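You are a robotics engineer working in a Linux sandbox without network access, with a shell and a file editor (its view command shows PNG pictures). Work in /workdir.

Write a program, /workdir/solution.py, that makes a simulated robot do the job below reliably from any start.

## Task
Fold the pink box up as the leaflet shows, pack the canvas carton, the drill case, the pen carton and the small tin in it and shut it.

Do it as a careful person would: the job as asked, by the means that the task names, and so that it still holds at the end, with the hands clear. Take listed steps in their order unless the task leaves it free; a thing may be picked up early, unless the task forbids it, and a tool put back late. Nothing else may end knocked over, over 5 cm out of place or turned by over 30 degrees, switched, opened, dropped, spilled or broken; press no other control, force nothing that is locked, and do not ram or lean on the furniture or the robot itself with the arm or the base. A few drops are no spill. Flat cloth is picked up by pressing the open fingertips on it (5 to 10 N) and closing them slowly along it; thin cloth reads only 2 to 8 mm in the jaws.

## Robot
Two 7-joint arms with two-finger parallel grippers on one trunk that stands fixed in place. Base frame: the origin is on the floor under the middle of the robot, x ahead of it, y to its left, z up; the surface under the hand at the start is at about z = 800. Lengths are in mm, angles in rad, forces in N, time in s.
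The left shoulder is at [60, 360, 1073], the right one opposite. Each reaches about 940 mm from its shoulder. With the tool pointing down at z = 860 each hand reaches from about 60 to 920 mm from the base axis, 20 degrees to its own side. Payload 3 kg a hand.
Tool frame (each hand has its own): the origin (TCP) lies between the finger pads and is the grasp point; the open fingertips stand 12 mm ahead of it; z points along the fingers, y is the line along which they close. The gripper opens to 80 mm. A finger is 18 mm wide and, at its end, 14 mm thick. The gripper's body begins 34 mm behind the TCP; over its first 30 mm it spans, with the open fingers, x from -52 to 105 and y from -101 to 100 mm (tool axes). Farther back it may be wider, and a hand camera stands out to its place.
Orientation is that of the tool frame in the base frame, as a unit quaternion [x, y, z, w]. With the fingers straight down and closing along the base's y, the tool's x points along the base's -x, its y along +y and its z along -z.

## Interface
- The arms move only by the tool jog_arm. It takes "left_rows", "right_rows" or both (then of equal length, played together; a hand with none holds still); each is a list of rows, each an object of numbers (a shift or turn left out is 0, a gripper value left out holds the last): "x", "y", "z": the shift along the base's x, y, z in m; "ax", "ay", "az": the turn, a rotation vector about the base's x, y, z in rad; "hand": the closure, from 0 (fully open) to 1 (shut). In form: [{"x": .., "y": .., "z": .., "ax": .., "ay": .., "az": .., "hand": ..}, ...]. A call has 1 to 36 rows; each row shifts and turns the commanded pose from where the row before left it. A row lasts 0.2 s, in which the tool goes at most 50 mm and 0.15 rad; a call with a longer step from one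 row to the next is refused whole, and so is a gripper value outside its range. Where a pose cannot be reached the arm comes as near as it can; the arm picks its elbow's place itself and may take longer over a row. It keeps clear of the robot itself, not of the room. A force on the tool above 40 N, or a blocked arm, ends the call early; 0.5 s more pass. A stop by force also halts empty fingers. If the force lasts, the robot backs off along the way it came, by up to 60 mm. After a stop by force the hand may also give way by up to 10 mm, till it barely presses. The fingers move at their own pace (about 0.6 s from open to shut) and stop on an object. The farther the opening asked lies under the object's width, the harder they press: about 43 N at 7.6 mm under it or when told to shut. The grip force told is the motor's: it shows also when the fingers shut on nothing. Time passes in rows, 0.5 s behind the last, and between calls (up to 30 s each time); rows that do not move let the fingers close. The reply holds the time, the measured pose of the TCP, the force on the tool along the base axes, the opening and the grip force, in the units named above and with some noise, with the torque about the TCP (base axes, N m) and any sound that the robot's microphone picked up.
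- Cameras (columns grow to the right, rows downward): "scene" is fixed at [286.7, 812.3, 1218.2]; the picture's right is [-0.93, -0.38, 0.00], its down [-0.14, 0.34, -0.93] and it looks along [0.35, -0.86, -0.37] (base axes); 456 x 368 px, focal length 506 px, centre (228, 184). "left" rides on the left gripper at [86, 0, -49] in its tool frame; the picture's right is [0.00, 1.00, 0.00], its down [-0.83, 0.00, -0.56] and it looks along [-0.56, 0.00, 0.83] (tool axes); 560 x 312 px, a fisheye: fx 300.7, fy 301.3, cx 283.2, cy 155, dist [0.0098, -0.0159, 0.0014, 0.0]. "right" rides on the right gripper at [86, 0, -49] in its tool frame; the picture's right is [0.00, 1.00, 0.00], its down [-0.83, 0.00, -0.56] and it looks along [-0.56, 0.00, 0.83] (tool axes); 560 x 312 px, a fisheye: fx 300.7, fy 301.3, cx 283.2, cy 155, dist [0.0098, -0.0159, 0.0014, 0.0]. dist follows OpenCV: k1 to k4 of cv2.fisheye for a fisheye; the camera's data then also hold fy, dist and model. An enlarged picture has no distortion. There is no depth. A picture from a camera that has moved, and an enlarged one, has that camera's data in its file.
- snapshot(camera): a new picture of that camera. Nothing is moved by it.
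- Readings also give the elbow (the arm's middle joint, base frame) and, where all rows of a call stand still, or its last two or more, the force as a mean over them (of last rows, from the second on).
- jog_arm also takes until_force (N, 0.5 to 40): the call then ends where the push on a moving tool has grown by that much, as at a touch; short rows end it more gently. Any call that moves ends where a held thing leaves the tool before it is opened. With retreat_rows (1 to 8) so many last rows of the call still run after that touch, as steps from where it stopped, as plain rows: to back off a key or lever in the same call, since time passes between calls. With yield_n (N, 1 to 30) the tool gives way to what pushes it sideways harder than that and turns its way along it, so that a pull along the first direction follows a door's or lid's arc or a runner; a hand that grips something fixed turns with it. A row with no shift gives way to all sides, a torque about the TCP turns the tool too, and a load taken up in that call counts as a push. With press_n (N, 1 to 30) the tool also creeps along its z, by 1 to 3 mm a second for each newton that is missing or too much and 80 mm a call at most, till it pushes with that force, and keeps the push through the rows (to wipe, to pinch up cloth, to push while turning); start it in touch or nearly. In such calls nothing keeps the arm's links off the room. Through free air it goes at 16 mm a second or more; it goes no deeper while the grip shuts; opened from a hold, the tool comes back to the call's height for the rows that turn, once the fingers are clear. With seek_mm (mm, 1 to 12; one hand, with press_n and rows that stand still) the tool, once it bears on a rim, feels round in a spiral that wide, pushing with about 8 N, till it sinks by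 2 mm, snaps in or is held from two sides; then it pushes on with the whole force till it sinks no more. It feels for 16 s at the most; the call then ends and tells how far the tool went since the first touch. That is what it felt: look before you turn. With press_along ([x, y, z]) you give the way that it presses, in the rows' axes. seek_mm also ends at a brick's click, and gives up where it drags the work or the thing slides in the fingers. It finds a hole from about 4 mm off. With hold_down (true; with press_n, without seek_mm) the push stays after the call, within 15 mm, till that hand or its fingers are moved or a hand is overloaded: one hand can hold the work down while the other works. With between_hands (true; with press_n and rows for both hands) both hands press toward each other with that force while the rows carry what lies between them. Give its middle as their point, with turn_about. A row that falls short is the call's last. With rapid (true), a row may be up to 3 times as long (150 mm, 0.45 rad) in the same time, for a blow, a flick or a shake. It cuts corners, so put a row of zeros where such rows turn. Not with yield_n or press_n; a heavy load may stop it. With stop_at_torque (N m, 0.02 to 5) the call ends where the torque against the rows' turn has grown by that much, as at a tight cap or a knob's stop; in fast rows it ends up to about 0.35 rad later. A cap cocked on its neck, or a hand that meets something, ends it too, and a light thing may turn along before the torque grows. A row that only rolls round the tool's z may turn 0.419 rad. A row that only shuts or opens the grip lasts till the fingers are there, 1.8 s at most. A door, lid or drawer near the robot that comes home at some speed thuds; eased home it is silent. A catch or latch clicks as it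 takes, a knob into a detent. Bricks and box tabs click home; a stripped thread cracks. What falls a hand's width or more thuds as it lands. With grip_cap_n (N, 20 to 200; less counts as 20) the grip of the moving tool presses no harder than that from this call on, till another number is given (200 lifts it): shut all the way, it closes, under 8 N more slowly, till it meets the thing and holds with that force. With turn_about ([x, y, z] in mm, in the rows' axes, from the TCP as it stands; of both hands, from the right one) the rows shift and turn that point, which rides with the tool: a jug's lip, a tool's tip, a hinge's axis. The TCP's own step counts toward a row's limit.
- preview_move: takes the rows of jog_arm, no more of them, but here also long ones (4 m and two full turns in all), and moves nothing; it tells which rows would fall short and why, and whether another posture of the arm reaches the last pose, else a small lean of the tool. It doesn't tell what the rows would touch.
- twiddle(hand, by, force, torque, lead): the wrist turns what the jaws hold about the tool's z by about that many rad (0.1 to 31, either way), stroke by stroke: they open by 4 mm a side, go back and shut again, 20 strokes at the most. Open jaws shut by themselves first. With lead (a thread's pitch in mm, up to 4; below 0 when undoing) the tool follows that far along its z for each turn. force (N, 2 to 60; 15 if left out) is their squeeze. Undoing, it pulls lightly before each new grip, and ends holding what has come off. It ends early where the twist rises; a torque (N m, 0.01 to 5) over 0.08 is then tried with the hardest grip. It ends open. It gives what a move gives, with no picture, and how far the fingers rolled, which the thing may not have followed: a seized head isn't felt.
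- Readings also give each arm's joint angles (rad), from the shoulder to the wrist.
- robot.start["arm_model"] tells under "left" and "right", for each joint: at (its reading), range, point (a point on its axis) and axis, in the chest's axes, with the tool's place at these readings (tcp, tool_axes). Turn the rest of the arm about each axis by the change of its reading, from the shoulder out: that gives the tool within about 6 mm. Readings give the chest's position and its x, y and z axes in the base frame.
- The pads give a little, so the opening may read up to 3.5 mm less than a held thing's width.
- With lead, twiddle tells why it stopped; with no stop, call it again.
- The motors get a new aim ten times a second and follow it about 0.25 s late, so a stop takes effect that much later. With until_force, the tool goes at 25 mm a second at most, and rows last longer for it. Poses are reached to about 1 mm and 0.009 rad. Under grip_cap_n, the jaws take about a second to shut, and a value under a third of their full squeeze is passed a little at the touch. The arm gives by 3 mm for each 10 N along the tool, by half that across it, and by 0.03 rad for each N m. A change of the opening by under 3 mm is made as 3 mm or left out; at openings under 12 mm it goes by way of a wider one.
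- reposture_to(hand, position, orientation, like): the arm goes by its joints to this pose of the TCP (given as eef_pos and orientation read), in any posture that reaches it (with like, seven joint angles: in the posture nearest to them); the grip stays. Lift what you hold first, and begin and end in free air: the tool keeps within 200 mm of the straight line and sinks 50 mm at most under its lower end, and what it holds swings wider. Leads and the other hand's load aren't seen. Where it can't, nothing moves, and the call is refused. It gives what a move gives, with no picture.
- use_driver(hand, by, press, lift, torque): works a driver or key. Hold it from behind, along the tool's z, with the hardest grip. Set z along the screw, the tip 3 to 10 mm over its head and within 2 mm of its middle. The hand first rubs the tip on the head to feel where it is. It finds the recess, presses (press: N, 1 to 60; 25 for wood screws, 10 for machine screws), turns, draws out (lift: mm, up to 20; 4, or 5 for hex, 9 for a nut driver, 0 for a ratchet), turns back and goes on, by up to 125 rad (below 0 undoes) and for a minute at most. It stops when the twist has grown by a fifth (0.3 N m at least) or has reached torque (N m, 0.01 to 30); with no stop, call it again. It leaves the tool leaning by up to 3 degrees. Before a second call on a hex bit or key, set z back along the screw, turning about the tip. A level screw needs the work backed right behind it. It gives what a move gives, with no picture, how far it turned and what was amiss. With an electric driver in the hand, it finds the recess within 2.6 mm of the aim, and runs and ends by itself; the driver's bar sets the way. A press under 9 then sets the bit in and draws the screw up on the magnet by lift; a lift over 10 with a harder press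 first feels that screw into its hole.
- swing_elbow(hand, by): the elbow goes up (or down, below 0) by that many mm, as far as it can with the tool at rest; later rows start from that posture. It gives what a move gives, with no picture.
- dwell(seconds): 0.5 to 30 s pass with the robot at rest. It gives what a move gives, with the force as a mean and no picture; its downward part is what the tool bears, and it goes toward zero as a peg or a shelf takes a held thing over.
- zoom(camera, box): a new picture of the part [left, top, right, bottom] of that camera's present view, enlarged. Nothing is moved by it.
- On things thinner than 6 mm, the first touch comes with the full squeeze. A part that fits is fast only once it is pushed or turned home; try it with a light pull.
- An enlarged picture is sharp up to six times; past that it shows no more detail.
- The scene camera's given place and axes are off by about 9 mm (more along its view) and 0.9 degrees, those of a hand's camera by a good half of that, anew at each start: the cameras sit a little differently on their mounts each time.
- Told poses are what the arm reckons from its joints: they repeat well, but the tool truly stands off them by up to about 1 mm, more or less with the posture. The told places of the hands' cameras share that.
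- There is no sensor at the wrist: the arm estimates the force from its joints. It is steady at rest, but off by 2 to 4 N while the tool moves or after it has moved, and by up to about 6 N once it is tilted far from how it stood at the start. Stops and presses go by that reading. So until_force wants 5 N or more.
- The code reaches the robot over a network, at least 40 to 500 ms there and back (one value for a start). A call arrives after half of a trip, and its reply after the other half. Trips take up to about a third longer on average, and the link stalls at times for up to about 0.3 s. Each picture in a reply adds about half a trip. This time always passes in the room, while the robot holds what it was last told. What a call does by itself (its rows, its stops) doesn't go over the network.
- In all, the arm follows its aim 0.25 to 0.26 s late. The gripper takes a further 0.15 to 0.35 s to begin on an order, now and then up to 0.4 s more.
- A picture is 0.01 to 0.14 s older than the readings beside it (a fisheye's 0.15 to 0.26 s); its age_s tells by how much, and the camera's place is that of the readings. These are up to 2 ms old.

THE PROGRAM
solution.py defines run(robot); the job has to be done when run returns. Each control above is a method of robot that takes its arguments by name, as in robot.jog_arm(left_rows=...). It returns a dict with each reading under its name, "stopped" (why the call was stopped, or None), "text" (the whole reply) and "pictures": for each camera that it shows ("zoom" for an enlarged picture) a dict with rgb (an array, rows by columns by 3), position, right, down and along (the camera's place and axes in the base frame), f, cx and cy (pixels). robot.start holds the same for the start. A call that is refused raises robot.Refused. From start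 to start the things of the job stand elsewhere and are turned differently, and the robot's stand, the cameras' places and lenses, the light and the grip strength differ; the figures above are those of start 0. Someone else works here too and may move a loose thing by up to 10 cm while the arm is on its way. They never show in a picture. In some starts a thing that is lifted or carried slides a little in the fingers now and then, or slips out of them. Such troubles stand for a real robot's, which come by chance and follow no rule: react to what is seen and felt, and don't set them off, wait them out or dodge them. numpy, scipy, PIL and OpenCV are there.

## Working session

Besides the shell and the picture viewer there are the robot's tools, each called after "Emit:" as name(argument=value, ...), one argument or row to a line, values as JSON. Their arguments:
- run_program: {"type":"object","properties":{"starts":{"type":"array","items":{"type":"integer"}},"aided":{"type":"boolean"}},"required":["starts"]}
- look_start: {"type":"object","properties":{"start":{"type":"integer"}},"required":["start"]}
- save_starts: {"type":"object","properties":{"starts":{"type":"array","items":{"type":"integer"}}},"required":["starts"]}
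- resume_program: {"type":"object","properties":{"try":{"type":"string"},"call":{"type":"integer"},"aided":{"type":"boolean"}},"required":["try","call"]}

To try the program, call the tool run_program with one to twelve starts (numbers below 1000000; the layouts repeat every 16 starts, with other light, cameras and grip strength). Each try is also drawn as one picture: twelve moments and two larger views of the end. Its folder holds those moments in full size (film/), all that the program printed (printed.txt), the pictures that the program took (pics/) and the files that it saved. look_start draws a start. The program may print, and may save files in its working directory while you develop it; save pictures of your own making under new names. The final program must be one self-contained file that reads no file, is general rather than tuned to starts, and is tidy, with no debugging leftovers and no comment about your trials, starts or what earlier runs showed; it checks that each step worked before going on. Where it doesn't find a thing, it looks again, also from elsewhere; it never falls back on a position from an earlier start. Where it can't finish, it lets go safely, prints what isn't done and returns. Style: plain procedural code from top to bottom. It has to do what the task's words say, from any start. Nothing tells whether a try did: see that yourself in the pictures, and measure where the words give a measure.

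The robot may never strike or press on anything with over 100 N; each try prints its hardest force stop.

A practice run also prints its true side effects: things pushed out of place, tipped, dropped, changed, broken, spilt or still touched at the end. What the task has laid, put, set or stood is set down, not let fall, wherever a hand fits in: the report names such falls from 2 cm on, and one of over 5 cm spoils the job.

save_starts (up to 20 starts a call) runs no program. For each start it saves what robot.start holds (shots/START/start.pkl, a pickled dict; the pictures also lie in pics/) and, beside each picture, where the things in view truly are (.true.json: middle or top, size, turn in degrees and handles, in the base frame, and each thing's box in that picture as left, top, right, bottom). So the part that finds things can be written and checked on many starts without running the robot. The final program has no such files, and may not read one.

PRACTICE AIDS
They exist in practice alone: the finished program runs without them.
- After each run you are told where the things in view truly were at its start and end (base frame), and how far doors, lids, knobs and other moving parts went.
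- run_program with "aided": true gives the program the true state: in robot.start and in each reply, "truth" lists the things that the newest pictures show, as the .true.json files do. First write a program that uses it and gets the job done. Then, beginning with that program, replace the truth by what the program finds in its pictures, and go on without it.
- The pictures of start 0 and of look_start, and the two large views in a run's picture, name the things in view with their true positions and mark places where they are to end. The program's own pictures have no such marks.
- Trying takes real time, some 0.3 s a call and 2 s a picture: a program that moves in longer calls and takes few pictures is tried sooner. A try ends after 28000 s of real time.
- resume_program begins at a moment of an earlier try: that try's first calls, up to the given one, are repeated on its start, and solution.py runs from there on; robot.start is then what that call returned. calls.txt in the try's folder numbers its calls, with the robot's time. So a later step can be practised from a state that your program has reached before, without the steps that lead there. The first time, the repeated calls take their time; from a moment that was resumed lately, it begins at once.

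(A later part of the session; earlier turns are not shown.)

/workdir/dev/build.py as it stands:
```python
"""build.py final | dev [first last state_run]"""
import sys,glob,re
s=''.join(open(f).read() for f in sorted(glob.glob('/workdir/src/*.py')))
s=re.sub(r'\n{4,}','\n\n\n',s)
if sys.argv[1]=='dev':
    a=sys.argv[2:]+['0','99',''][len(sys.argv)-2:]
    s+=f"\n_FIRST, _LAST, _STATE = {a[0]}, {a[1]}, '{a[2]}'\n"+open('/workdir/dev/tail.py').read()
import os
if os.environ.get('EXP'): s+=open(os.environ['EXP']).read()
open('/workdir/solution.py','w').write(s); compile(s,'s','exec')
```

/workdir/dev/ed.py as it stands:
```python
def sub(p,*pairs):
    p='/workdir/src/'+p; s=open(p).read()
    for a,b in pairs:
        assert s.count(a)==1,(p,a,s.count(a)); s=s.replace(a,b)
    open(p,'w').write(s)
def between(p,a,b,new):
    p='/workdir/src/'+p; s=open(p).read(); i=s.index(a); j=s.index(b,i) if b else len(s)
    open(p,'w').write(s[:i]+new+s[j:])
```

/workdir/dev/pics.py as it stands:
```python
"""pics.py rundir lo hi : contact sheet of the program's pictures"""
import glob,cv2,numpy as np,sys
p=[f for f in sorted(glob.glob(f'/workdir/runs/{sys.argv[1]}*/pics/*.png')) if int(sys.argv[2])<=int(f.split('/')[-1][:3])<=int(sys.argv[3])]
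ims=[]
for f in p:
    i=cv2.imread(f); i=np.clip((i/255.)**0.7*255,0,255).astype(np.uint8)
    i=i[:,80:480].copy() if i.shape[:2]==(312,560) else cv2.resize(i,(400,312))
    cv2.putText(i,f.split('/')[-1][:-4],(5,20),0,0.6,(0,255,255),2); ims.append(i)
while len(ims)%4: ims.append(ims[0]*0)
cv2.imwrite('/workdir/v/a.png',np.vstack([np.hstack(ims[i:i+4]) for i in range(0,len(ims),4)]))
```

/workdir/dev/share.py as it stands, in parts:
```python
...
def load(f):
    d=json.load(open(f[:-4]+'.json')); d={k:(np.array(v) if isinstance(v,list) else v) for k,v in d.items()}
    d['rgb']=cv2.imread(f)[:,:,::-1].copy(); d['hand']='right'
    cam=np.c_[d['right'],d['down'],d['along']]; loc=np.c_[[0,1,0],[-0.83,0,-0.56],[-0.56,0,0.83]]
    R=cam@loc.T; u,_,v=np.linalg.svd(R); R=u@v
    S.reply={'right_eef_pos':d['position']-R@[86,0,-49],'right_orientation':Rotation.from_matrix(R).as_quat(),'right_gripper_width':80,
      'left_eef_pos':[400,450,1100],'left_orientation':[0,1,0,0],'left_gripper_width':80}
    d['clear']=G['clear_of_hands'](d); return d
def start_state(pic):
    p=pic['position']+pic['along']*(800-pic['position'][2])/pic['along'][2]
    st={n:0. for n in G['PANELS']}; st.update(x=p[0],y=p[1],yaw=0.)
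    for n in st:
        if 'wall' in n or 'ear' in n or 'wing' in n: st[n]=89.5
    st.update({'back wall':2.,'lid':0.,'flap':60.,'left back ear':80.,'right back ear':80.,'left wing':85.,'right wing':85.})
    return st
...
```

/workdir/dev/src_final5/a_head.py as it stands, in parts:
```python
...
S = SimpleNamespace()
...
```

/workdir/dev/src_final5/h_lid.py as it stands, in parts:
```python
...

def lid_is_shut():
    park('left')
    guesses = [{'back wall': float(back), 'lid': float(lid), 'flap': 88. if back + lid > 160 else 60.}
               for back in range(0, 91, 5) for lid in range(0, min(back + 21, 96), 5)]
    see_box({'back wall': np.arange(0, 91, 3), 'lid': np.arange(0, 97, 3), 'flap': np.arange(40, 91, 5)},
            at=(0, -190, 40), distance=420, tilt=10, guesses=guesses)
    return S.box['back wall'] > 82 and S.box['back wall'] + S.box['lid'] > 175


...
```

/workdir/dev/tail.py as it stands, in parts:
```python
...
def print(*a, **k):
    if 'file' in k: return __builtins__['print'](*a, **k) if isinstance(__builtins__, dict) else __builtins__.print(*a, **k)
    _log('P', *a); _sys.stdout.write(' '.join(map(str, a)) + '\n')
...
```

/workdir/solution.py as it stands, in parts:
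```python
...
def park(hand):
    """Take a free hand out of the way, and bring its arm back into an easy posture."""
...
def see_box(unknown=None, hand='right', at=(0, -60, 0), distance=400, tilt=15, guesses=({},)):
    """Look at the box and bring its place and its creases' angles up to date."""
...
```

View /workdir/v/b.png

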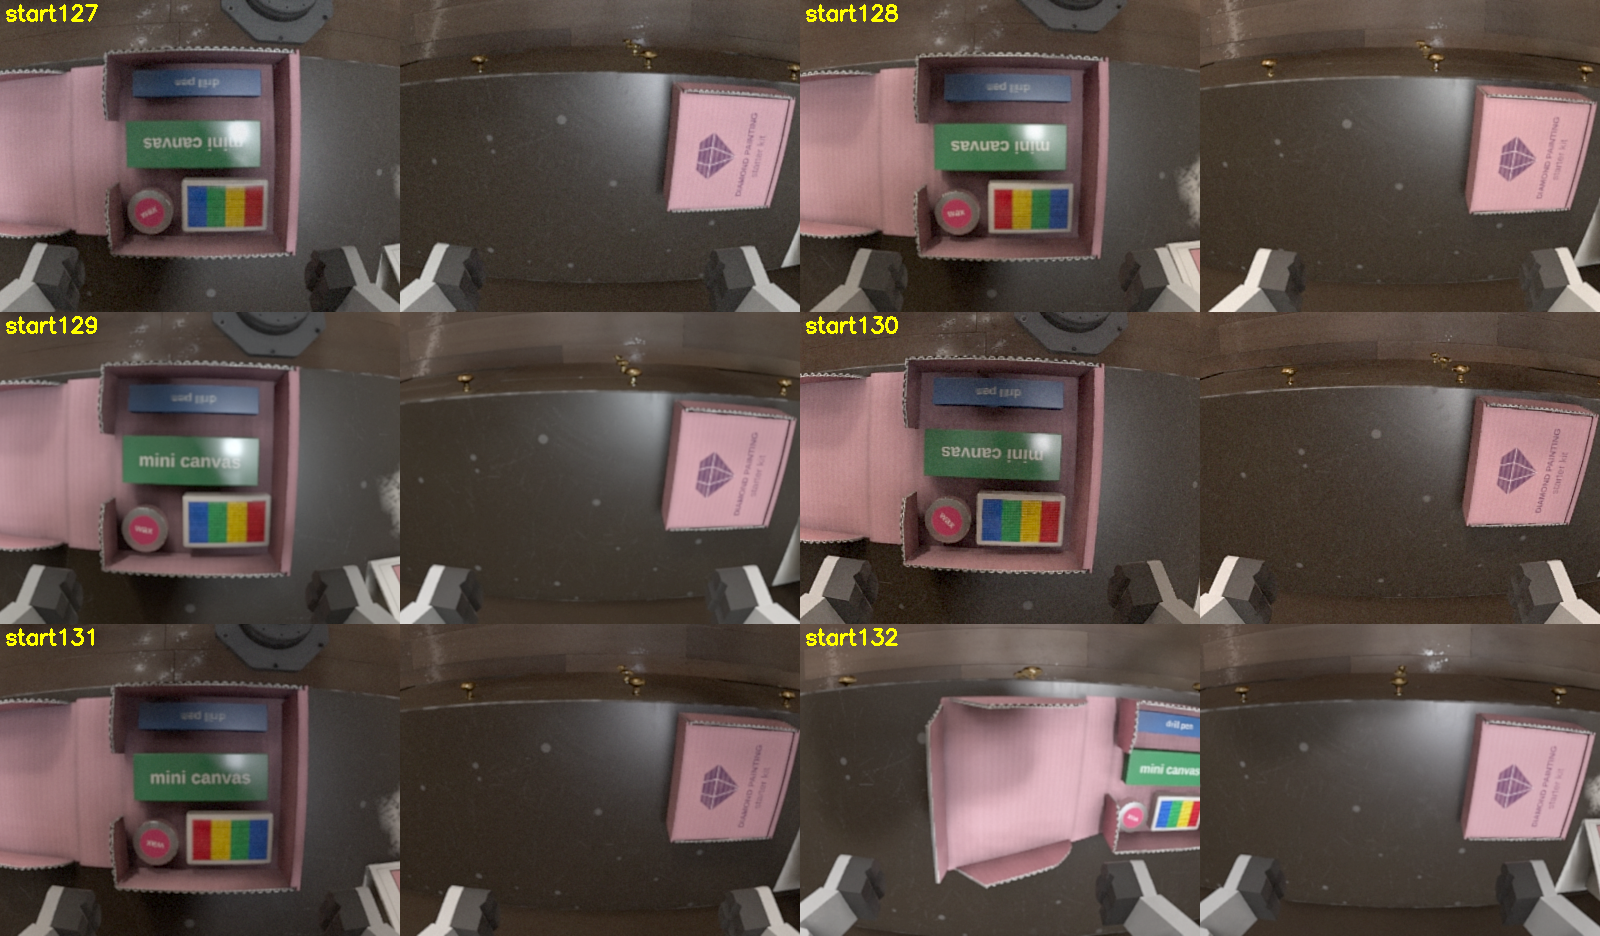

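View /workdir/v/a.png

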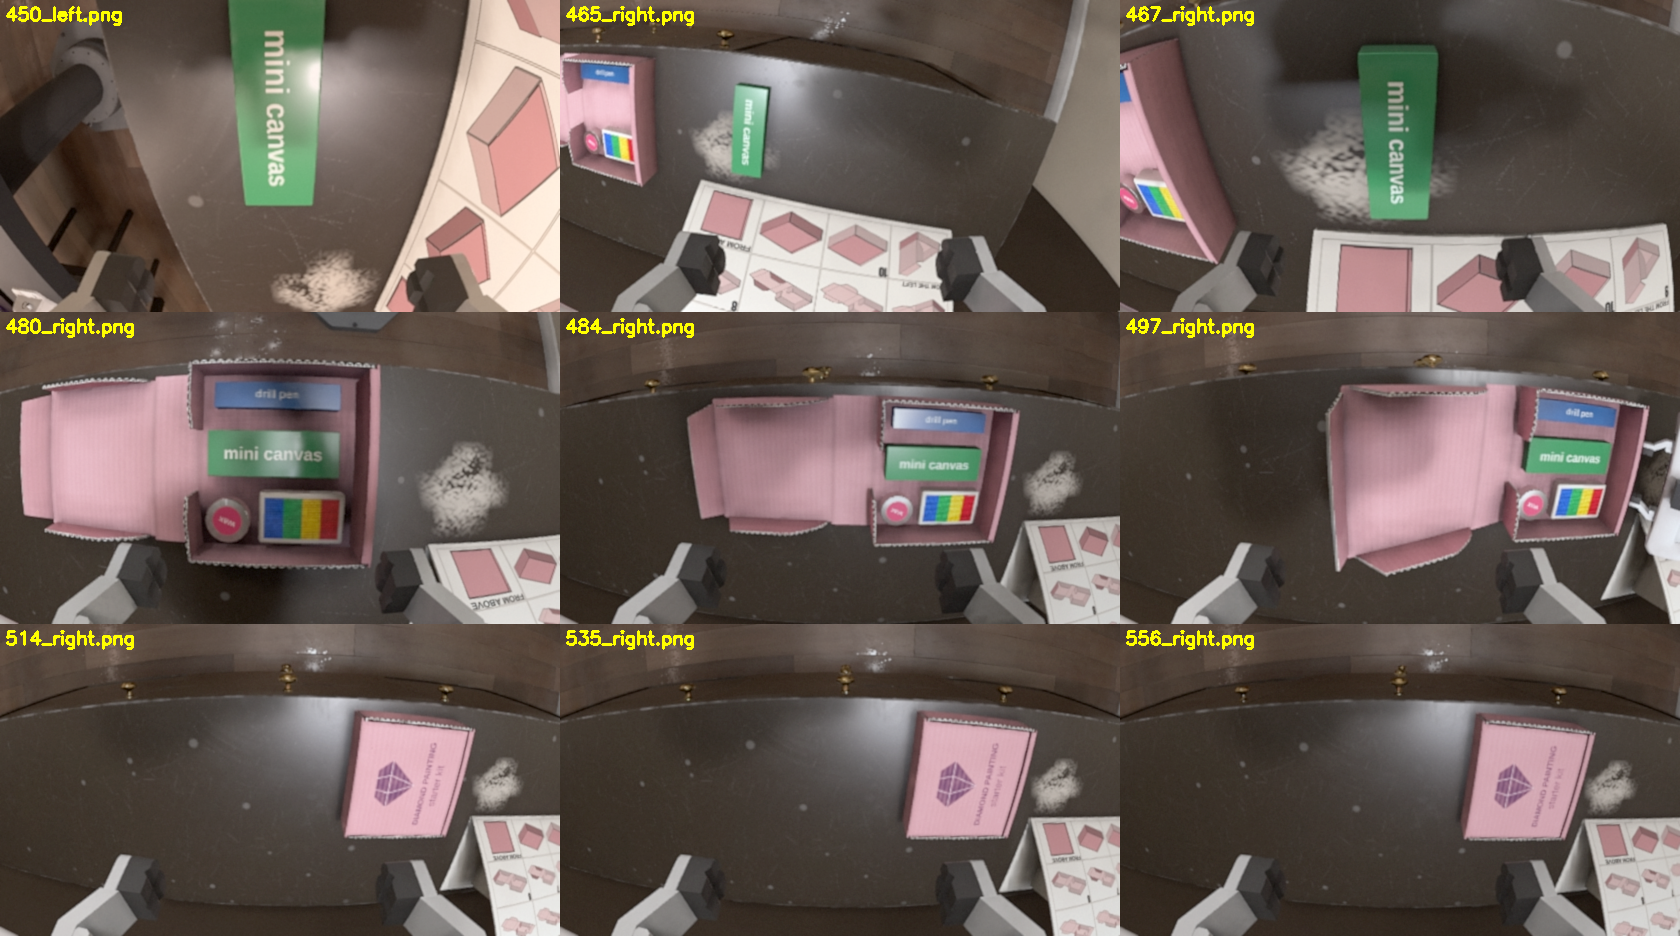

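```bash
cd /workdir && cat > dev/lidchk.py <<'E'
import sys; sys.path.insert(0,'/workdir/dev')
from share import *
import pickle
O={}; exec(open('/workdir/dev/solution_final4.py').read(),O); O['S'].table=800.
T={127:(583,-297,0),128:(632.5,-268.5,0),129:(585,-270,-2),130:(583,-268,-1.3),131:(586,-266,0),132:(690,-251,-2)}
guesses = [{'back wall': float(back), 'lid': float(lid), 'flap': 88. if back + lid > 160 else 60.} for back in range(0, 91, 5) for lid in range(0, min(back + 21, 96), 5)]
unk={'back wall': np.arange(0, 91, 3), 'lid': np.arange(0, 97, 3), 'flap': np.arange(40, 91, 5)}
show=lambda s,sh,x,y:'dx %4.1f dy %4.1f back %5.1f lid %5.1f flap %3.0f share %.2f'%(s['x']-x,s['y']-y,s['back wall'],s['lid'],s['flap'],sh)
for n,(x,y,a) in T.items():
    for f in sorted(glob.glob(f'/workdir/runs/086_start{n}/pics/*_right.png'))[-3 if n==132 else -1:]:
      pic=load(f)
      for dy in (0,3,-3):
        st=dict(start_state(pic),x=x,y=y+dy,yaw=a); st.update({'left wing':90.,'right wing':90.,'left back ear':89.,'right back ear':89.})
        out=[]
        for M in (O,G):
            M['S'].mount={h:np.zeros(6) for h in G['HANDS']}
            out.append(show(*M['find_box'](pic,[{**st,**g} for g in guesses],unk),x,y))
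        print(n,f[-13:-10],dy,' | '.join(out))
for f in sorted(glob.glob('/workdir/runs/0[5-9]*/pics.pkl')):
    for p in pickle.load(open(f,'rb')):
        if len(p.get('args',()))==2 and 'lid' in p['args'][1] and 'flap' in p['args'][1]:
            r=p['result']; print(f.split('/')[-2],p['n'],'back %.1f lid %.1f'%(r['back wall'],r['lid']),'moved %.1f %.1f'%(r['x']-p['box']['x'],r['y']-p['box']['y']),[p['truth'][k]['now'] for k in ('back wall','lid') if k in p['truth']], 'ears %.0f %.0f wings %.0f %.0f'%tuple(r[k] for k in ('left back ear','right back ear','left wing','right wing')))
E
timeout 570 python dev/lidchk.py
```

```text
127 483 0 dx -0.9 dy  4.2 back  95.4 lid  83.4 flap  90 share 0.92 | dx -0.9 dy  4.2 back  95.4 lid  83.4 flap  90 share 0.92
127 483 3 dx -5.2 dy -3.9 back  88.4 lid  91.5 flap  90 share 0.87 | dx -5.2 dy -3.9 back  88.4 lid  91.5 flap  90 share 0.87
127 483 -3 dx -0.9 dy  4.2 back  95.4 lid  83.4 flap  90 share 0.92 | dx -0.9 dy  4.2 back  95.4 lid  83.4 flap  90 share 0.92
128 452 0 dx -3.4 dy  2.7 back  89.0 lid  91.0 flap  90 share 0.94 | dx -3.4 dy  2.7 back  89.0 lid  91.0 flap  90 share 0.94
128 452 3 dx -3.4 dy  2.7 back  89.0 lid  91.0 flap  90 share 0.94 | dx -3.4 dy  2.7 back  89.0 lid  91.0 flap  90 share 0.94
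128 452 -3 dx -3.4 dy  3.0 back  88.2 lid  91.7 flap  90 share 0.92 | dx -3.4 dy  3.0 back  88.2 lid  91.7 flap  90 share 0.92
129 496 0 dx  1.6 dy -0.4 back  83.5 lid  95.1 flap  90 share 0.95 | dx  1.6 dy -0.4 back  83.5 lid  95.1 flap  90 share 0.95
129 496 3 dx  1.5 dy -0.9 back  83.5 lid  94.9 flap  90 share 0.95 | dx  1.5 dy -0.9 back  83.5 lid  94.9 flap  90 share 0.95
129 496 -3 dx  1.7 dy -3.2 back  89.2 lid  91.0 flap  90 share 0.95 | dx  1.7 dy -3.2 back  89.2 lid  91.0 flap  90 share 0.95
130 501 0 dx -5.3 dy -1.6 back  83.9 lid  95.5 flap  90 share 0.98 | dx -5.3 dy -1.6 back  83.9 lid  95.5 flap  90 share 0.98
130 501 3 dx -5.3 dy -1.6 back  83.9 lid  95.5 flap  90 share 0.98 | dx -5.3 dy -1.6 back  83.9 lid  95.5 flap  90 share 0.98
130 501 -3 dx -5.2 dy -2.8 back  88.8 lid  91.0 flap  42 share 0.90 | dx -5.2 dy -2.8 back  88.8 lid  91.0 flap  42 share 0.90
131 444 0 dx  4.0 dy  1.7 back  88.3 lid  90.8 flap  90 share 0.88 | dx  4.0 dy  1.7 back  88.3 lid  90.8 flap  90 share 0.88
131 444 3 dx  4.2 dy  2.0 back  88.7 lid  91.0 flap  90 share 0.88 | dx  4.2 dy  2.0 back  88.7 lid  91.0 flap  90 share 0.88
131 444 -3 dx  3.2 dy  0.3 back  88.2 lid  86.4 flap  55 share 0.94 | dx  3.2 dy  0.3 back  88.2 lid  86.4 flap  55 share 0.94
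132 514 0 dx  1.3 dy -19.6 back  83.5 lid  95.1 flap  90 share 0.94 | dx  1.3 dy -19.6 back  83.5 lid  95.1 flap  90 share 0.94
132 514 3 dx -2.0 dy  8.5 back  50.4 lid 106.5 flap  90 share 0.45 | dx -19.7 dy -21.2 back  64.5 lid  93.5 flap  85 share 0.68
132 514 -3 dx -2.0 dy -20.6 back  82.5 lid  93.9 flap  90 share 0.94 | dx -2.0 dy -20.6 back  82.5 lid  93.9 flap  90 share 0.94
132 535 0 dx -4.3 dy -16.3 back  88.1 lid  91.6 flap  90 share 0.95 | dx -4.3 dy -16.3 back  88.1 lid  91.6 flap  90 share 0.95
132 535 3 dx -4.2 dy -16.3 back  88.5 lid  91.2 flap  90 share 0.97 | dx -4.2 dy -16.3 back  88.5 lid  91.2 flap  90 share 0.97
132 535 -3 dx -4.2 dy -16.3 back  88.5 lid  91.2 flap  90 share 0.97 | dx -4.2 dy -16.3 back  88.5 lid  91.2 flap  90 share 0.97
132 556 0 dx -3.9 dy -6.8 back  87.5 lid  92.4 flap  90 share 0.95 | dx -3.9 dy -6.8 back  87.5 lid  92.4 flap  90 share 0.95
132 556 3 dx -3.9 dy -6.8 back  87.5 lid  92.4 flap  90 share 0.95 | dx -3.9 dy -6.8 back  87.5 lid  92.4 flap  90 share 0.95
132 556 -3 dx -3.9 dy -6.8 back  87.5 lid  92.4 flap  90 share 0.95 | dx -3.9 dy -6.8 back  87.5 lid  92.4 flap  90 share 0.95
059_start11 393 back 89.8 lid 89.5 moved 0.3 2.5 [88.1, 91.7] ears 90 90 wings 92 100
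059_start13 421 back 88.0 lid 92.0 moved -0.1 3.1 [87.6, 92.2] ears 90 90 wings 91 100
059_start14 429 back 89.6 lid 90.3 moved -0.6 0.9 [87.6, 91.9] ears 90 90 wings 91 100
059_start8 423 back 89.3 lid 88.5 moved -0.2 1.9 [87.6, 91.8] ears 89 90 wings 91 100
061_start17 404 back 89.4 lid 89.9 moved 0.7 2.9 [87.5, 91.5] ears 90 90 wings 91 100
061_start18 425 back 88.4 lid 91.3 moved -0.8 2.3 [87.7, 91.9] ears 90 90 wings 91 100
061_start20 428 back 89.7 lid 90.2 moved 0.1 2.4 [87.7, 92.0] ears 90 90 wings 91 96
061_start21 418 back 90.0 lid 86.0 moved 3.1 8.5 [87.7, 92.4] ears 90 90 wings 92 100
061_start26 403 back 88.6 lid 91.0 moved -0.5 1.6 [87.6, 92.0] ears 90 90 wings 91 100
```

```bash
cd /workdir && cat > dev/lidchk2.py <<'E'
import sys; sys.path.insert(0,'/workdir/dev')
from share import *
import pickle
guesses = [{'back wall': float(back), 'lid': float(lid), 'flap': 88. if back + lid > 160 else 60.} for back in range(0, 91, 5) for lid in range(0, min(back + 21, 96), 5)]
unk={'back wall': np.arange(0, 91, 3), 'lid': np.arange(0, 97, 3), 'flap': np.arange(40, 91, 5)}
show=lambda s,sh:'x %4.1f y %4.1f yaw %.1f back %5.1f lid %5.1f flap %3.0f wings %.0f %.0f share %.2f'%(s['x'],s['y'],s['yaw'],s['back wall'],s['lid'],s['flap'],s['left wing'],s['right wing'],sh)
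D='/workdir/runs/086_start132/pics/%d_right.png'
a,b=load(D%480),load(D%484)
st=dict(start_state(a)); st.update({'left wing':91.,'right wing':92.,'left back ear':89.,'right back ear':89.,'flap':63.})
st,sh=G['find_box'](a,[st],{}); print(show(st,sh))
st,sh=G['fit']([(p,G['pink'](p)[0]) for p in (a,b)],G['box_faces'],st,{'x':5,'y':5,'yaw':2,'back wall':3,'lid':3,'flap':5,'left wing':5,'right wing':5,**{('right',i):(3 if i<3 else .5) for i in range(6)}},(6,5,4,3,3)); print(show(st,sh),S.mount['right'].round(1))
st,sh=G['find_box'](load(D%497),[{**st,**g} for g in ({'back wall': 26.}, {'back wall': 0., 'lid': 26.})],{'back wall': np.arange(0, 61, 3), 'flap': np.arange(40, 91, 5)}); print(497,show(st,sh))
pickle.dump((st,S.mount),open('/workdir/dev/s132.pkl','wb'))
ims=[]
for n in (514,535,556):
    pic=load(D%n); st,sh=G['find_box'](pic,[{**st,**g} for g in guesses],unk); print(n,show(st,sh))
    im=cv2.resize(pic['rgb'][:,:,::-1],None,fx=3,fy=3,interpolation=cv2.INTER_CUBIC); m=cv2.cvtColor(cv2.resize((G['pink'](pic)[1]*255).astype(np.uint8),None,fx=3,fy=3),cv2.COLOR_GRAY2BGR)
    for pts,_,_ in G['placed_faces'](G['box_faces'],st,pic['position']):
        for i in (im,m): cv2.polylines(i,[np.round(G['project'](pic,pts)*3+1).astype(np.int32)],True,(0,255,0),1)
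    ims.append(np.vstack([im[200:700,950:1500],m[200:700,950:1500]]))
cv2.imwrite('/workdir/v/a.png',np.hstack(ims))
E
python dev/lidchk2.py
```

```text
x 683.3 y -267.7 yaw -1.6 back   2.0 lid   0.0 flap  64 wings 93 92 share 0.88
x 678.6 y -267.8 yaw -1.9 back   2.2 lid  -1.0 flap  56 wings 93 92 share 0.85 [-0.1 -2.9 -3.1  0.4  0.   0.3]
497 x 683.3 y -274.6 yaw -2.2 back  26.9 lid  -1.0 flap  61 wings 94 92 share 0.75
514 x 687.2 y -266.4 yaw -3.3 back  91.0 lid  88.4 flap  90 wings 94 92 share 0.93
535 x 686.0 y -258.8 yaw -3.2 back  89.4 lid  90.5 flap  90 wings 94 92 share 0.92
556 x 682.7 y -247.4 yaw -3.3 back  90.7 lid  88.2 flap  90 wings 94 92 share 0.83
```

View /workdir/v/a.png

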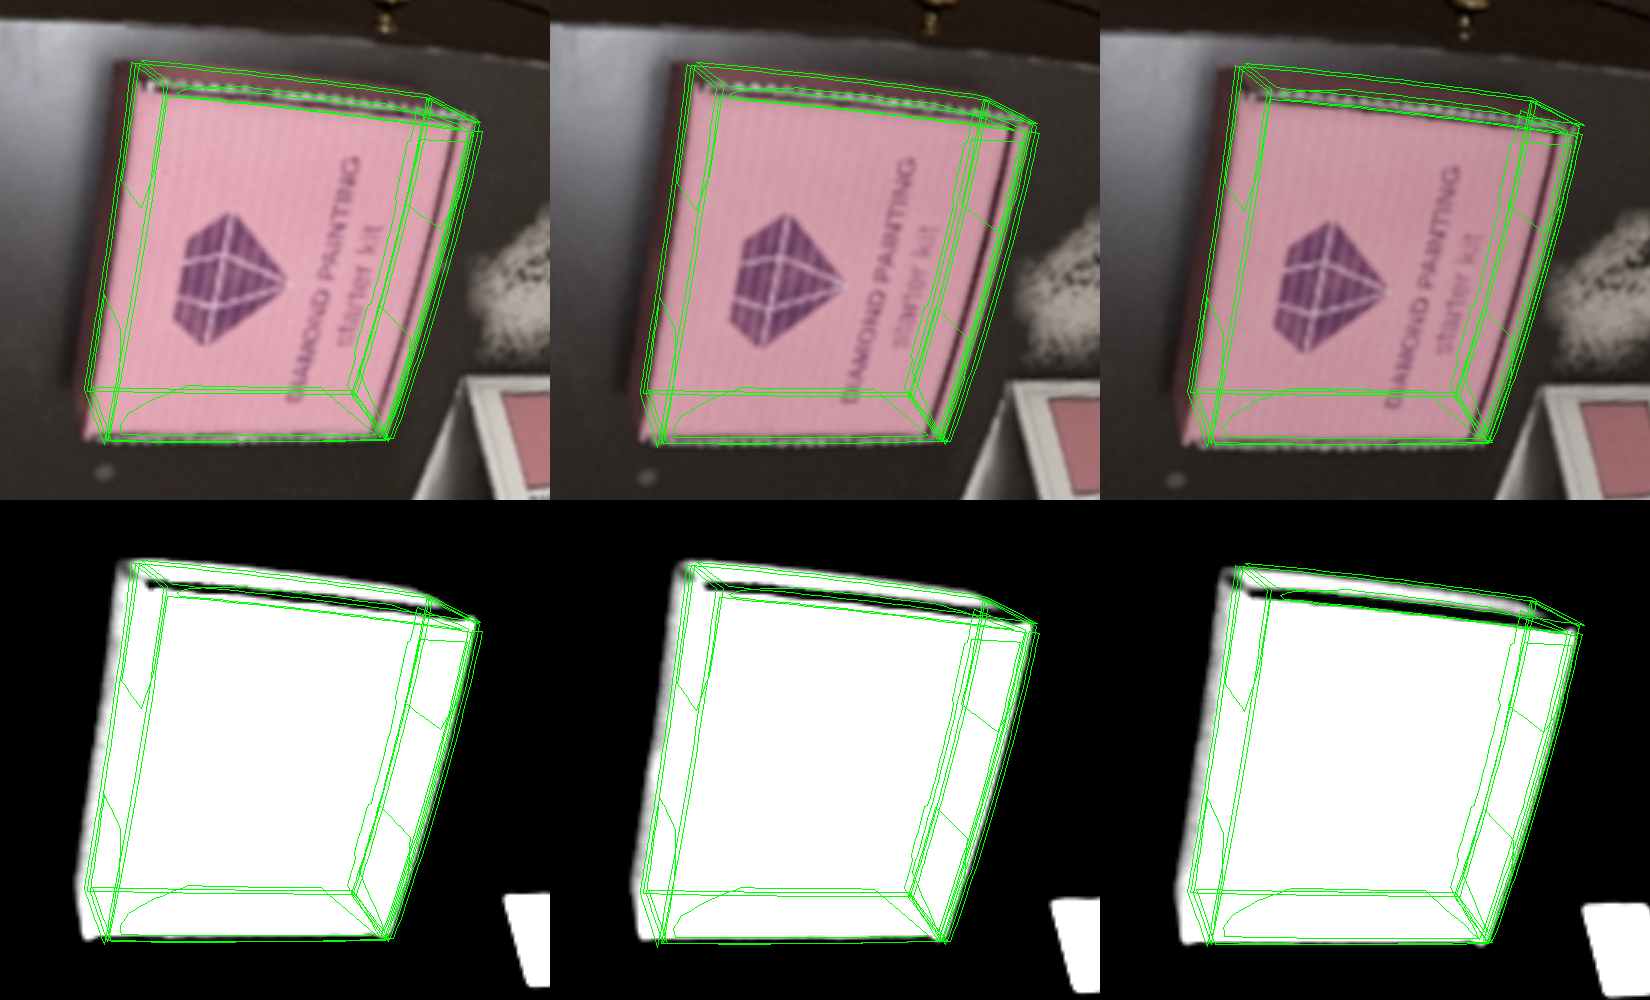

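```bash
cd /workdir && python - <<'E'
import sys; sys.path.insert(0,'dev')
from ed import sub
sub('h_lid.py',("""def lid_is_shut():
    park('left')
""","""def lid_is_shut():
    \"\"\"A view from above shows roughly how the lid stands; a small gap shows only from the side.\"\"\"
    park('left')
    creases = {'back wall': np.arange(0, 91, 3), 'lid': np.arange(0, 97, 3)}
"""),("""    see_box({'back wall': np.arange(0, 91, 3), 'lid': np.arange(0, 97, 3), 'flap': np.arange(40, 91, 5)},
            at=(0, -190, 40), distance=420, tilt=10, guesses=guesses)
    return S.box['back wall'] > 82 and""","""    see_box({**creases, 'flap': np.arange(40, 91, 5)}, at=(0, -190, 40), distance=420, tilt=10, guesses=guesses)
    if S.box['back wall'] + S.box['lid'] > 135:
        see_box(creases, at=(0, 0, 30), distance=330, tilt=-8,
                guesses=({}, {'back wall': 88., 'lid': 92., 'flap': 88., 'left wing': 92., 'right wing': 92.}))
    return S.box['back wall'] > 82 and"""))
E
python dev/build.py dev; grep -n "def lid_is_shut" -A14 solution.py
```

```text
1704:def lid_is_shut():
1705-    """A view from above shows roughly how the lid stands; a small gap shows only from the side."""
1706-    park('left')
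1707-    creases = {'back wall': np.arange(0, 91, 3), 'lid': np.arange(0, 97, 3)}
1708-    guesses = [{'back wall': float(back), 'lid': float(lid), 'flap': 88. if back + lid > 160 else 60.}
1709-               for back in range(0, 91, 5) for lid in range(0, min(back + 21, 96), 5)]
1710-    see_box({**creases, 'flap': np.arange(40, 91, 5)}, at=(0, -190, 40), distance=420, tilt=10, guesses=guesses)
1711-    if S.box['back wall'] + S.box['lid'] > 135:
1712-        see_box(creases, at=(0, 0, 30), distance=330, tilt=-8,
1713-                guesses=({}, {'back wall': 88., 'lid': 92., 'flap': 88., 'left wing': 92., 'right wing': 92.}))
1714-    return S.box['back wall'] > 82 and S.box['back wall'] + S.box['lid'] > 175
1715-
1716-
1717-def shut_lid():
1718-    park('left')
```

Emit:
run_program(
  starts=[132,125],
  aided=true,
)

```text
start 132: the program ran to its end; ended at 976 s after 437 calls; force stops 0; side effects: none; picture: runs/087_start132/film.png
truly, at the start (base frame, mm): pink box middle [702.0, -402.0, 801.0], turned -173.0 degrees; canvas carton middle [720.0, 170.0, 810.0], turned -93.0 degrees; pink box inside top [702.0, -403.0, 803.0], turned -173.0 degrees; drill case middle [734.0, 14.0, 810.0], turned -87.0 degrees; pen carton middle [642.0, 65.0, 809.0], turned -85.0 degrees; small tin middle [650.0, -81.0, 809.0], turned 101.0 degrees; pink box right front ear middle [571.0, -305.0, 801.0], turned to -0.0 degrees (shut 90.0, open 0.0); pink box right side middle [584.0, -416.0, 801.0], turned to -0.0 degrees (shut 90.0, open 0.0); leaflet middle [894.0, 90.0, 933.0], turned -90.0 degrees; pink box wall top middle [684.0, -260.0, 801.0], turned to -0.0 degrees (shut 90.0, open 0.0); pink box inner wall middle [680.0, -231.0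, 801.0], turned to -0.0 degrees (shut 90.0, open 0.0); pink box front wall middle [688.0, -289.0, 801.0], turned to -0.0 degrees (shut 90.0, open 0.0); pink box right back ear middle [598.0, -528.0, 801.0], turned to 0.0 degrees (shut 90.0, open 0.0)
truly, at the end (base frame, mm): pink box middle [690.0, -266.0, 801.0], turned 178.0 degrees; canvas carton middle [682.0, -271.0, 813.0], turned 88.0 degrees; small tin middle [747.0, -321.0, 812.0], turned -111.0 degrees; pink box right back ear middle [625.0, -347.0, 828.0], turned to 89.5 degrees (shut 90.0, open 0.0); pink box right lid wing middle [604.0, -266.0, 835.0], turned to 93.0 degrees (shut 90.0, open 0.0); pink box back wall middle [687.0, -354.0, 828.0], turned to 87.6 degrees (shut 90.0, open 0.0); pink box right side middle [599.0, -263.0, 828.0], turned to 89.8 degrees (shut 90.0, open 0.0); pink box lid middle [690.0, -273.0, 855.0], turned to 91.9 degrees (shut 90.0, open 0.0); pink box left back ear middle [750.0, -352.0, 828.0], turned to 89.4 degrees (shut 90.0, open 0.0)
truly, parts that move: pink box right front ear turns from 90 (shut) to 0 (open) degrees: -0 at the start, -0 to 171.9 on the way, 89.6 at the end; pink box right side turns from 90 (shut) to 0 (open) degrees: -0 at the start, -0 to 128.9 on the way, 89.8 at the end; pink box wall top turns from 90 (shut) to 0 (open) degrees: -0 at the start, -0 to 98.8 on the way, 91 at the end; pink box inner wall turns from 90 (shut) to 0 (open) degrees: -0 at the start, -0 to 112.1 on the way, 88.3 at the end; pink box front wall turns from 90 (shut) to 0 (open) degrees: -0 at the start, -0.4 to 90.6 on the way, 89.5 at the end; pink box right back ear turns from 90 (shut) to 0 (open) degrees: 0 at the start, 0 to 172 on the way, 89.5 at the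 end; pink box left side turns from 90 (shut) to 0 (open) degrees: 0 at the start, 0 to 129.2 on the way, 89.3 at the end; pink box back wall turns from 90 (shut) to 0 (open) degrees: -0 at the start, -2.2 to 90.5 on the way, 87.6 at the end
pack the pen carton: the fingers have come down on the pen carton
The box is folded, packed and shut.

start 125: the program ran to its end; ended at 808 s after 455 calls; force stops 0; side effects: none; picture: runs/087_start125/film.png
truly, at the start (base frame, mm): pink box middle [660.0, -290.0, 801.0], turned -174.0 degrees; canvas carton middle [636.0, 262.0, 810.0], turned 89.0 degrees; pink box inside top [660.0, -291.0, 803.0], turned -174.0 degrees; drill case middle [639.0, -19.0, 810.0], turned -80.0 degrees; pen carton middle [564.0, 200.0, 809.0], turned 103.0 degrees; small tin middle [653.0, 150.0, 809.0], turned 172.0 degrees; pink box right side middle [542.0, -302.0, 801.0], turned to 0.0 degrees (shut 90.0, open 0.0); pink box right front ear middle [531.0, -190.0, 801.0], turned to -0.0 degrees (shut 90.0, open 0.0); pink box front wall middle [648.0, -177.0, 801.0], turned to -0.0 degrees (shut 90.0, open 0.0); pink box right back ear middle [554.0, -414.0, 801.0], turned to 0.0 degrees (shut 90.0, open 0.0); pink box wall top middle [645.0, -147.0, 801.0], turned to -0.0 degrees (shut 90.0, open 0.0); pink box inner wall middle [642.0, -118.0, 801.0], turned to -0.0 degrees (shut 90.0, open 0.0); pink box back wall middle [672.0, -402.0, 801.0], turned to -0.0 degrees (shut 90.0, open 0.0); leaflet middle [845.0, 136.0, 933.0], turned -88.0 degrees; pink box left side middle [777.0, -277.0, 801.0], turned to 0.0 degrees (shut 90.0, open 0.0); pink box left front ear middle [765.0, -165.0, 801.0],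 turned to -0.0 degrees (shut 90.0, open 0.0)
truly, at the end (base frame, mm): canvas carton middle [620.0, -273.0, 813.0], turned -90.0 degrees; pink box right back ear middle [567.0, -350.0, 828.0], turned to 89.5 degrees (shut 90.0, open 0.0); pink box back wall middle [629.0, -354.0, 828.0], turned to 87.6 degrees (shut 90.0, open 0.0); pink box right lid wing middle [543.0, -270.0, 834.0], turned to 91.7 degrees (shut 90.0, open 0.0); pink box right side middle [538.0, -266.0, 828.0], turned to 89.6 degrees (shut 90.0, open 0.0); pink box lid middle [629.0, -274.0, 854.0], turned to 92.4 degrees (shut 90.0, open 0.0); pink box left back ear middle [691.0, -351.0, 828.0], turned to 89.4 degrees (shut 90.0, open 0.0); pink box wall top middle [630.0, -183.0, 854.0], turned to 91.1 degrees (shut 90.0, open 0.0); pink box left side middle [721.0, -267.0, 828.0], turned to 89.3 degrees (shut 90.0, open 0.0); pink box inner wall middle [630.0, -187.0, 828.0], turned to 88.1 degrees (shut 90.0, open 0.0)
truly, parts that move: pink box right side turns from 90 (shut) to 0 (open) degrees: 0 at the start, 0 to 128.4 on the way, 89.6 at the end; pink box right front ear turns from 90 (shut) to 0 (open) degrees: -0 at the start, -0 to 172 on the way, 89.6 at the end; pink box front wall turns from 90 (shut) to 0 (open) degrees: -0 at the start, -0.5 to 90.6 on the way, 89.5 at the end; pink box right back ear turns from 90 (shut) to 0 (open) degrees: 0 at the start, 0 to 172 on the way, 89.5 at the end; pink box wall top turns from 90 (shut) to 0 (open) degrees: -0 at the start, -0.3 to 97.9 on the way, 91.1 at the end; pink box inner wall turns from 90 (shut) to 0 (open) degrees: -0 at the start, -0.2 to 110 on the way, 88.1 at the end; pink box back wall turns from 90 (shut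) to 0 (open) degrees: -0 at the start, -1.9 to 90.5 on the way, 87.6 at the end; pink box left side turns from 90 (shut) to 0 (open) degrees: 0 at the start, 0 to 128.8 on the way, 89.3 at the end
pack the drill case: the fingers have missed the drill case
The box is folded, packed and shut.
```

```bash
cd /workdir && for r in 087_start132 087_start125; do echo $r; sed -n '/^== 9/,$p' runs/$r/log.txt | grep '^[@=P!]' | cut -c1-230; done; echo; grep -B8 -A3 "^P pack" runs/087_start132/log.txt | cut -c1-170; grep -A22 "^P pack" runs/087_start132/log.txt | grep '^i'; echo; grep -B8 "^P pack" runs/087_start125/log.txt | grep '^i'; grep -A22 "^P pack" runs/087_start125/log.txt | grep '^i'
```

```text
087_start132
== 9 pack the four things call 271
@ 273 r box 686.5,-268.7,-1.5 cov 0.93 err 0.5,-0.7,-0.5
@ 294 r box 687.3,-268.4,-1.5 cov 0.97 err 1.3,-0.4,-0.5
! 300 pick_up<put_in_tray  r [-53.6 330.6  30.2] F [ 0.3 -0.2  5.6] w 43.8 J [0.24 0.91 0.51 1.44 -0.50 0.93 -0.78] stopped in row 4 (right hand): the force on the tool changed by as much as was asked; the commanded pose now lies 
P pack the pen carton: the fingers have come down on the pen carton
@ 305 r box 687.3,-267.9,-1.5 cov 0.99 err 1.3,0.1,-0.5
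@ 307 r box 687.6,-268.4,-1.5 cov 0.96 err 1.6,-0.4,-0.5
@ 309 r box 687.0,-268.4,-1.5 cov 0.95 err 1.0,-0.4,-0.5
@ 330 r box 687.4,-267.7,-1.5 cov 0.98 err 1.4,0.3,-0.5
! 335 drag_item<pack  r [ 49.2 282.7  33.8] F [0.1 1.9 1.3] w 3.8 J [0.32 0.97 0.27 1.26 -0.42 0.81 0.73] stopped in row 5 (right hand): the force on the tool changed by as much as was asked; the commanded pose now lies on the row
@ 358 r box 687.7,-268.0,-1.6 cov 0.97 err 0.7,0.0,-0.6
! 364 drag_item<pack  l [ 31.6 438.1  33. ] F [-0.3  0.7  0.5] w 3.2 J [0.10 0.71 0.20 1.73 -0.32 0.56 0.50] stopped in row 5 (left hand): the force on the tool changed by as much as was asked; the commanded pose now lies on the r
! 397 set_down<lay_in_slot  r [ -8.8 -31.9  27.2] F [-0.5 -0.4  1.7] w 43.5 J [-0.47 0.68 0.59 1.92 -0.56 0.71 -1.09] stopped in row 6 (right hand): the force on the tool changed by as much as was asked; the commanded pose now lie
@ 401 r box 687.8,-267.9,-1.6 cov 0.93 err 0.8,0.1,-0.6
== 10 shut the lid call 401
@ 405 r box 688.0,-268.0,-1.6 cov 0.92 err 1.0,0.0,-0.6
@ 417 r box 690.3,-270.0,-2.0 cov 0.91 err 2.3,0.0,0.0 BW=27 flap=61(62)
@ 434 r box 691.4,-266.2,-2.2 cov 0.89 err 1.4,-0.2,-0.2 BW=88(88) lid=85(92) flap=91(88)
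@ 436 r box 692.0,-266.1,-2.4 cov 0.88 err 2.0,-0.1,-0.4 BW=86(88) lid=94(92)
P The box is folded, packed and shut.
== end call 437
087_start125
== 9 pack the four things call 281
@ 283 r box 628.2,-266.4,-0.3 cov 0.94 err 0.2,1.6,-0.3 rwg=100(92)
P pack the drill case: the fingers have missed the drill case
@ 295 r box 628.6,-266.8,-0.2 cov 0.95 err 0.6,1.2,-0.2
@ 297 r box 628.2,-266.8,-0.3 cov 0.94 err 0.2,1.2,-0.3
@ 299 r box 628.6,-266.5,-0.4 cov 0.96 err 0.6,1.5,-0.4
@ 320 r box 628.4,-267.3,-0.2 cov 0.93 err 1.4,0.7,-0.2
@ 357 r box 628.9,-266.9,-0.3 cov 0.92 err 0.9,1.1,-0.3
! 362 drag_item<pack  r [ 41.3 158.2  34. ] F [-1.8  0.2  1.5] w 4.0 J [-0.15 0.72 0.58 1.85 -0.76 0.62 0.90] stopped in row 5 (right hand): the force on the tool changed by as much as was asked; the commanded pose now lies on the
! 376 set_down<lay_in_slot  r [31.  24.  26.9] F [-1.7  1.   0.7] w 51.5 J [-0.43 0.68 0.65 1.95 -0.60 0.72 -0.98] stopped in row 6 (right hand): the force on the tool changed by as much as was asked; the commanded pose now lies o
@ 385 r box 629.6,-266.9,-0.3 cov 0.90 err 1.6,1.1,0.7
@ 418 r box 629.4,-267.0,-0.4 cov 0.89 err 1.4,1.0,0.6
== 10 shut the lid call 418
@ 423 r box 629.9,-266.9,-0.5 cov 0.92 err 1.9,1.1,0.5 rwg=100(92)
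@ 435 r box 629.9,-268.7,-0.5 cov 0.95 err 0.9,1.3,-0.5 BW=25 flap=61(61)
@ 452 r box 629.5,-265.3,-0.4 cov 0.91 err -0.5,1.7,-0.4 BW=88(88) lid=92(92) flap=90 rwg=100(92)
@ 454 r box 631.0,-264.2,-0.3 cov 0.95 err 1.0,2.8,-0.3 BW=86(88) lid=95(92)
P The box is folded, packed and shut.
== end call 455

# 295 travel<look_at  r [-97.4 358.5 322.8] F [-1.3  0.4  0.8] w 79.8 J [0.47 0.70 0.38 0.92 -0.14 1.70 0.60]
i 296 r drill case 735,13,93 s 0.88 err 0.9,-0.9,-0 z 810.0 tilt 0
i 296 r pen carton 643,64,95 s 0.87 err 0.7,-0.6,0 z 809.0 tilt 0
i 296 r canvas carton 721,169,86 s 0.86 err 1.5,-0.9,-1 z 810.0 tilt 0
# 297 travel<approach  r [-53.9 331.5 129.9] F [-1.3  0.9  0.1] w 79.8 J [0.20 0.77 0.58 1.43 -0.45 1.08 -0.81]
i 298 r pen carton 643,64,95 s 0.92 err 0.9,-0.8,0 z 809.0 tilt 0
# 299 pick_up<put_in_tray  r [-54.  331.3  45.2] F [0.2 1.  2.1] w 43.8 J [0.23 0.89 0.52 1.44 -0.50 0.95 -0.78]
! 300 pick_up<put_in_tray  r [-53.6 330.6  30.2] F [ 0.3 -0.2  5.6] w 43.8 J [0.24 0.91 0.51 1.44 -0.50 0.93 -0.78] stopped in row 4 (right hand): the force on the tool c
P pack the pen carton: the fingers have come down on the pen carton
# 301 drop_load<pack  l [-306.2  710.4  300.2] F [0.3 0.7 1.1] w 79.5 J [-0.27 -0.64 0.02 2.60 0.01 1.19 -0.27]
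# 302 drop_load<pack  r [-54.2 331.3  30.3] F [-0.5  0.7  1.2] w 49.8 J [0.24 0.91 0.51 1.44 -0.50 0.93 -0.78]
# 303 drop_load<pack  r [-54.  331.  128.9] F [-0.9  0.4 -0.1] w 49.8 J [0.21 0.76 0.56 1.43 -0.43 1.07 -0.81]
i 305 r pen carton - truth [619.0, 128.0, 809.0]
i 307 r pen carton - truth [619.0, 128.0, 809.0]
i 309 r pen carton - truth [619.0, 128.0, 809.0]
i 311 r drill case 735,13,93 s 0.86 err 1.0,-1.3,-0 z 810.0 tilt 0
i 311 r pen carton 619,128,96 s 0.89 err 0.5,-0.4,-0 z 809.0 tilt 0
i 311 r canvas carton 722,169,87 s 0.87 err 1.6,-1.0,-0 z 810.0 tilt 0
i 313 r pen carton 620,128,96 s 0.92 err 0.7,-0.4,-0 z 809.0 tilt 0

i 285 r small tin 654,153,-0 s 0.79 err 0.8,2.8,8 z 809.0 tilt 0
i 285 r pen carton 561,203,103 s 0.91 err -2.7,2.8,0 z 809.0 tilt 0
i 285 r canvas carton 637,265,89 s 0.83 err 0.9,3.2,-0 z 810.0 tilt 0
i 287 r drill case 639,-17,100 s 0.91 err 0.4,2.3,0 z 810.0 tilt 0
i 295 r drill case - truth [661.0, -111.0, 810.0]
i 297 r drill case - truth [661.0, -111.0, 810.0]
i 299 r drill case - truth [661.0, -111.0, 810.0]
i 301 r drill case 661,-110,100 s 0.89 err -0.1,1.3,0 z 810.0 tilt 0
i 301 r small tin 654,152,0 s 0.79 err 0.7,2.1,8 z 809.0 tilt 0
i 301 r pen carton 561,202,103 s 0.91 err -2.7,2.1,0 z 809.0 tilt 0
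i 301 r canvas carton 637,264,89 s 0.83 err 1.0,2.5,-0 z 810.0 tilt 0
i 303 r pen carton 563,201,103 s 0.88 err -1.1,1.3,0 z 809.0 tilt 0
```

```bash
cd /workdir && python - <<'E'
import sys; sys.path.insert(0,'dev')
from ed import sub
sub('h_lid.py',("S.box['back wall'] > 82 and S.box['back wall'] + S.box['lid'] > 175","S.box['back wall'] > 78 and S.box['back wall'] + S.box['lid'] > 176"))
E
cat > dev/exp_ajar.py <<'E'


_cradle, _tuck, _n = cradle, tuck_flap, [7.5, 4, 0, 0]
def tuck_flap():
    global cradle
    least = _n.pop(0)
    cradle = lambda a, gap=0: _cradle(max(a, least), gap)
    try: _tuck()
    finally: cradle = _cradle
E
EXP=dev/exp_ajar.py python dev/build.py dev 10 10 087_start132
```

```text
(no output)
```

Emit:
resume_program(
  try="087_start132",
  call=401,
  aided=true,
)

```text
start 132: the program ran to its end; ended at 1031 s after 59 calls; force stops 0; side effects: none; picture: runs/088_start132/film.png
truly, at the start (base frame, mm): pink box middle [702.0, -402.0, 801.0], turned -173.0 degrees; canvas carton middle [720.0, 170.0, 810.0], turned -93.0 degrees; pink box inside top [702.0, -403.0, 803.0], turned -173.0 degrees; drill case middle [734.0, 14.0, 810.0], turned -87.0 degrees; pen carton middle [642.0, 65.0, 809.0], turned -85.0 degrees; small tin middle [650.0, -81.0, 809.0], turned 101.0 degrees; pink box right front ear middle [571.0, -305.0, 801.0], turned to -0.0 degrees (shut 90.0, open 0.0); pink box right side middle [584.0, -416.0, 801.0], turned to -0.0 degrees (shut 90.0, open 0.0); leaflet middle [894.0, 90.0, 933.0], turned -90.0 degrees; pink box wall top middle [684.0, -260.0, 801.0], turned to -0.0 degrees (shut 90.0, open 0.0); pink box inner wall middle [680.0, -231.0, 801.0], turned to -0.0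 degrees (shut 90.0, open 0.0); pink box front wall middle [688.0, -289.0, 801.0], turned to -0.0 degrees (shut 90.0, open 0.0); pink box right back ear middle [598.0, -528.0, 801.0], turned to 0.0 degrees (shut 90.0, open 0.0)
truly, at the end (base frame, mm): pink box middle [690.0, -265.0, 801.0], turned 178.0 degrees; canvas carton middle [681.0, -270.0, 813.0], turned 88.0 degrees; pink box inside top [689.0, -267.0, 803.0], turned 178.0 degrees; drill case middle [746.0, -244.0, 813.0], turned -93.0 degrees; pen carton middle [623.0, -265.0, 812.0], turned -92.0 degrees; small tin middle [747.0, -320.0, 812.0], turned -111.0 degrees; pink box right back ear middle [624.0, -346.0, 828.0], turned to 89.5 degrees (shut 90.0, open 0.0); pink box right lid wing middle [604.0, -264.0, 838.0], turned to 92.8 degrees (shut 90.0, open 0.0); pink box back wall middle [686.0, -353.0, 828.0], turned to 87.4 degrees (shut 90.0, open 0.0); pink box right side middle [598.0, -261.0, 828.0], turned to 89.7 degrees (shut 90.0, open 0.0); pink box lid middle [689.0, -272.0, 859.0], turned to 89.5 degrees (shut 90.0, open 0.0); pink box left back ear middle [749.0, -351.0, 828.0], turned to 89.4 degrees (shut 90.0, open 0.0)
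truly, parts that move: pink box right front ear turns from 90 (shut) to 0 (open) degrees: -0 at the start, -0 to 171.9 on the way, 89.6 at the end; pink box right side turns from 90 (shut) to 0 (open) degrees: -0 at the start, -0 to 128.9 on the way, 89.7 at the end; pink box wall top turns from 90 (shut) to 0 (open) degrees: -0 at the start, -0 to 98.8 on the way, 90.8 at the end; pink box inner wall turns from 90 (shut) to 0 (open) degrees: -0 at the start, -0 to 112.1 on the way, 88.4 at the end; pink box front wall turns from 90 (shut) to 0 (open) degrees: -0 at the start, -0.4 to 90.6 on the way, 89.5 at the end; pink box right back ear turns from 90 (shut) to 0 (open) degrees: 0 at the start, 0 to 172 on the way, 89.5 at the end; pink box left side turns from 90 (shut) to 0 (open) degrees: 0 at the start, 0 to 129.2 on the way, 89.3 at the end; pink box back wall turns from 90 (shut) to 0 (open) degrees: -0 at the start, -2.2 to 90.5 on the way, 87.4 at the end
The box is folded, packed and shut.
```

```bash
cd /workdir && d=$(ls -d runs/0* | tail -1); echo $d; grep '^[@=P!]' $d/log.txt | cut -c1-220; python dev/pics.py $(basename $d) 0 999
```

```text
runs/088_start132
== 10 shut the lid call 401
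@ 405 r box 687.6,-267.5,-1.6 cov 0.92 err 0.6,0.5,-0.6
@ 417 r box 689.9,-270.6,-1.9 cov 0.93 err 1.9,-0.6,0.1 BW=27 flap=62(62)
@ 434 r box 690.7,-267.1,-1.9 cov 0.92 err 1.7,-0.1,0.1 BW=89(87) lid=84(85) flap=90(92)
@ 436 r box 691.5,-267.5,-2.1 cov 0.88 err 2.5,-0.5,-0.1 BW=86(87) lid=87(85)
@ 456 r box 690.5,-265.1,-2.5 cov 0.93 err 0.5,-0.1,-0.5 BW=87(87) lid=86(90) flap=90(90)
@ 458 r box 691.4,-265.4,-2.6 cov 0.90 err 1.4,-0.4,-0.6 BW=86(87) lid=91(90)
P The box is folded, packed and shut.
== end call 460
```

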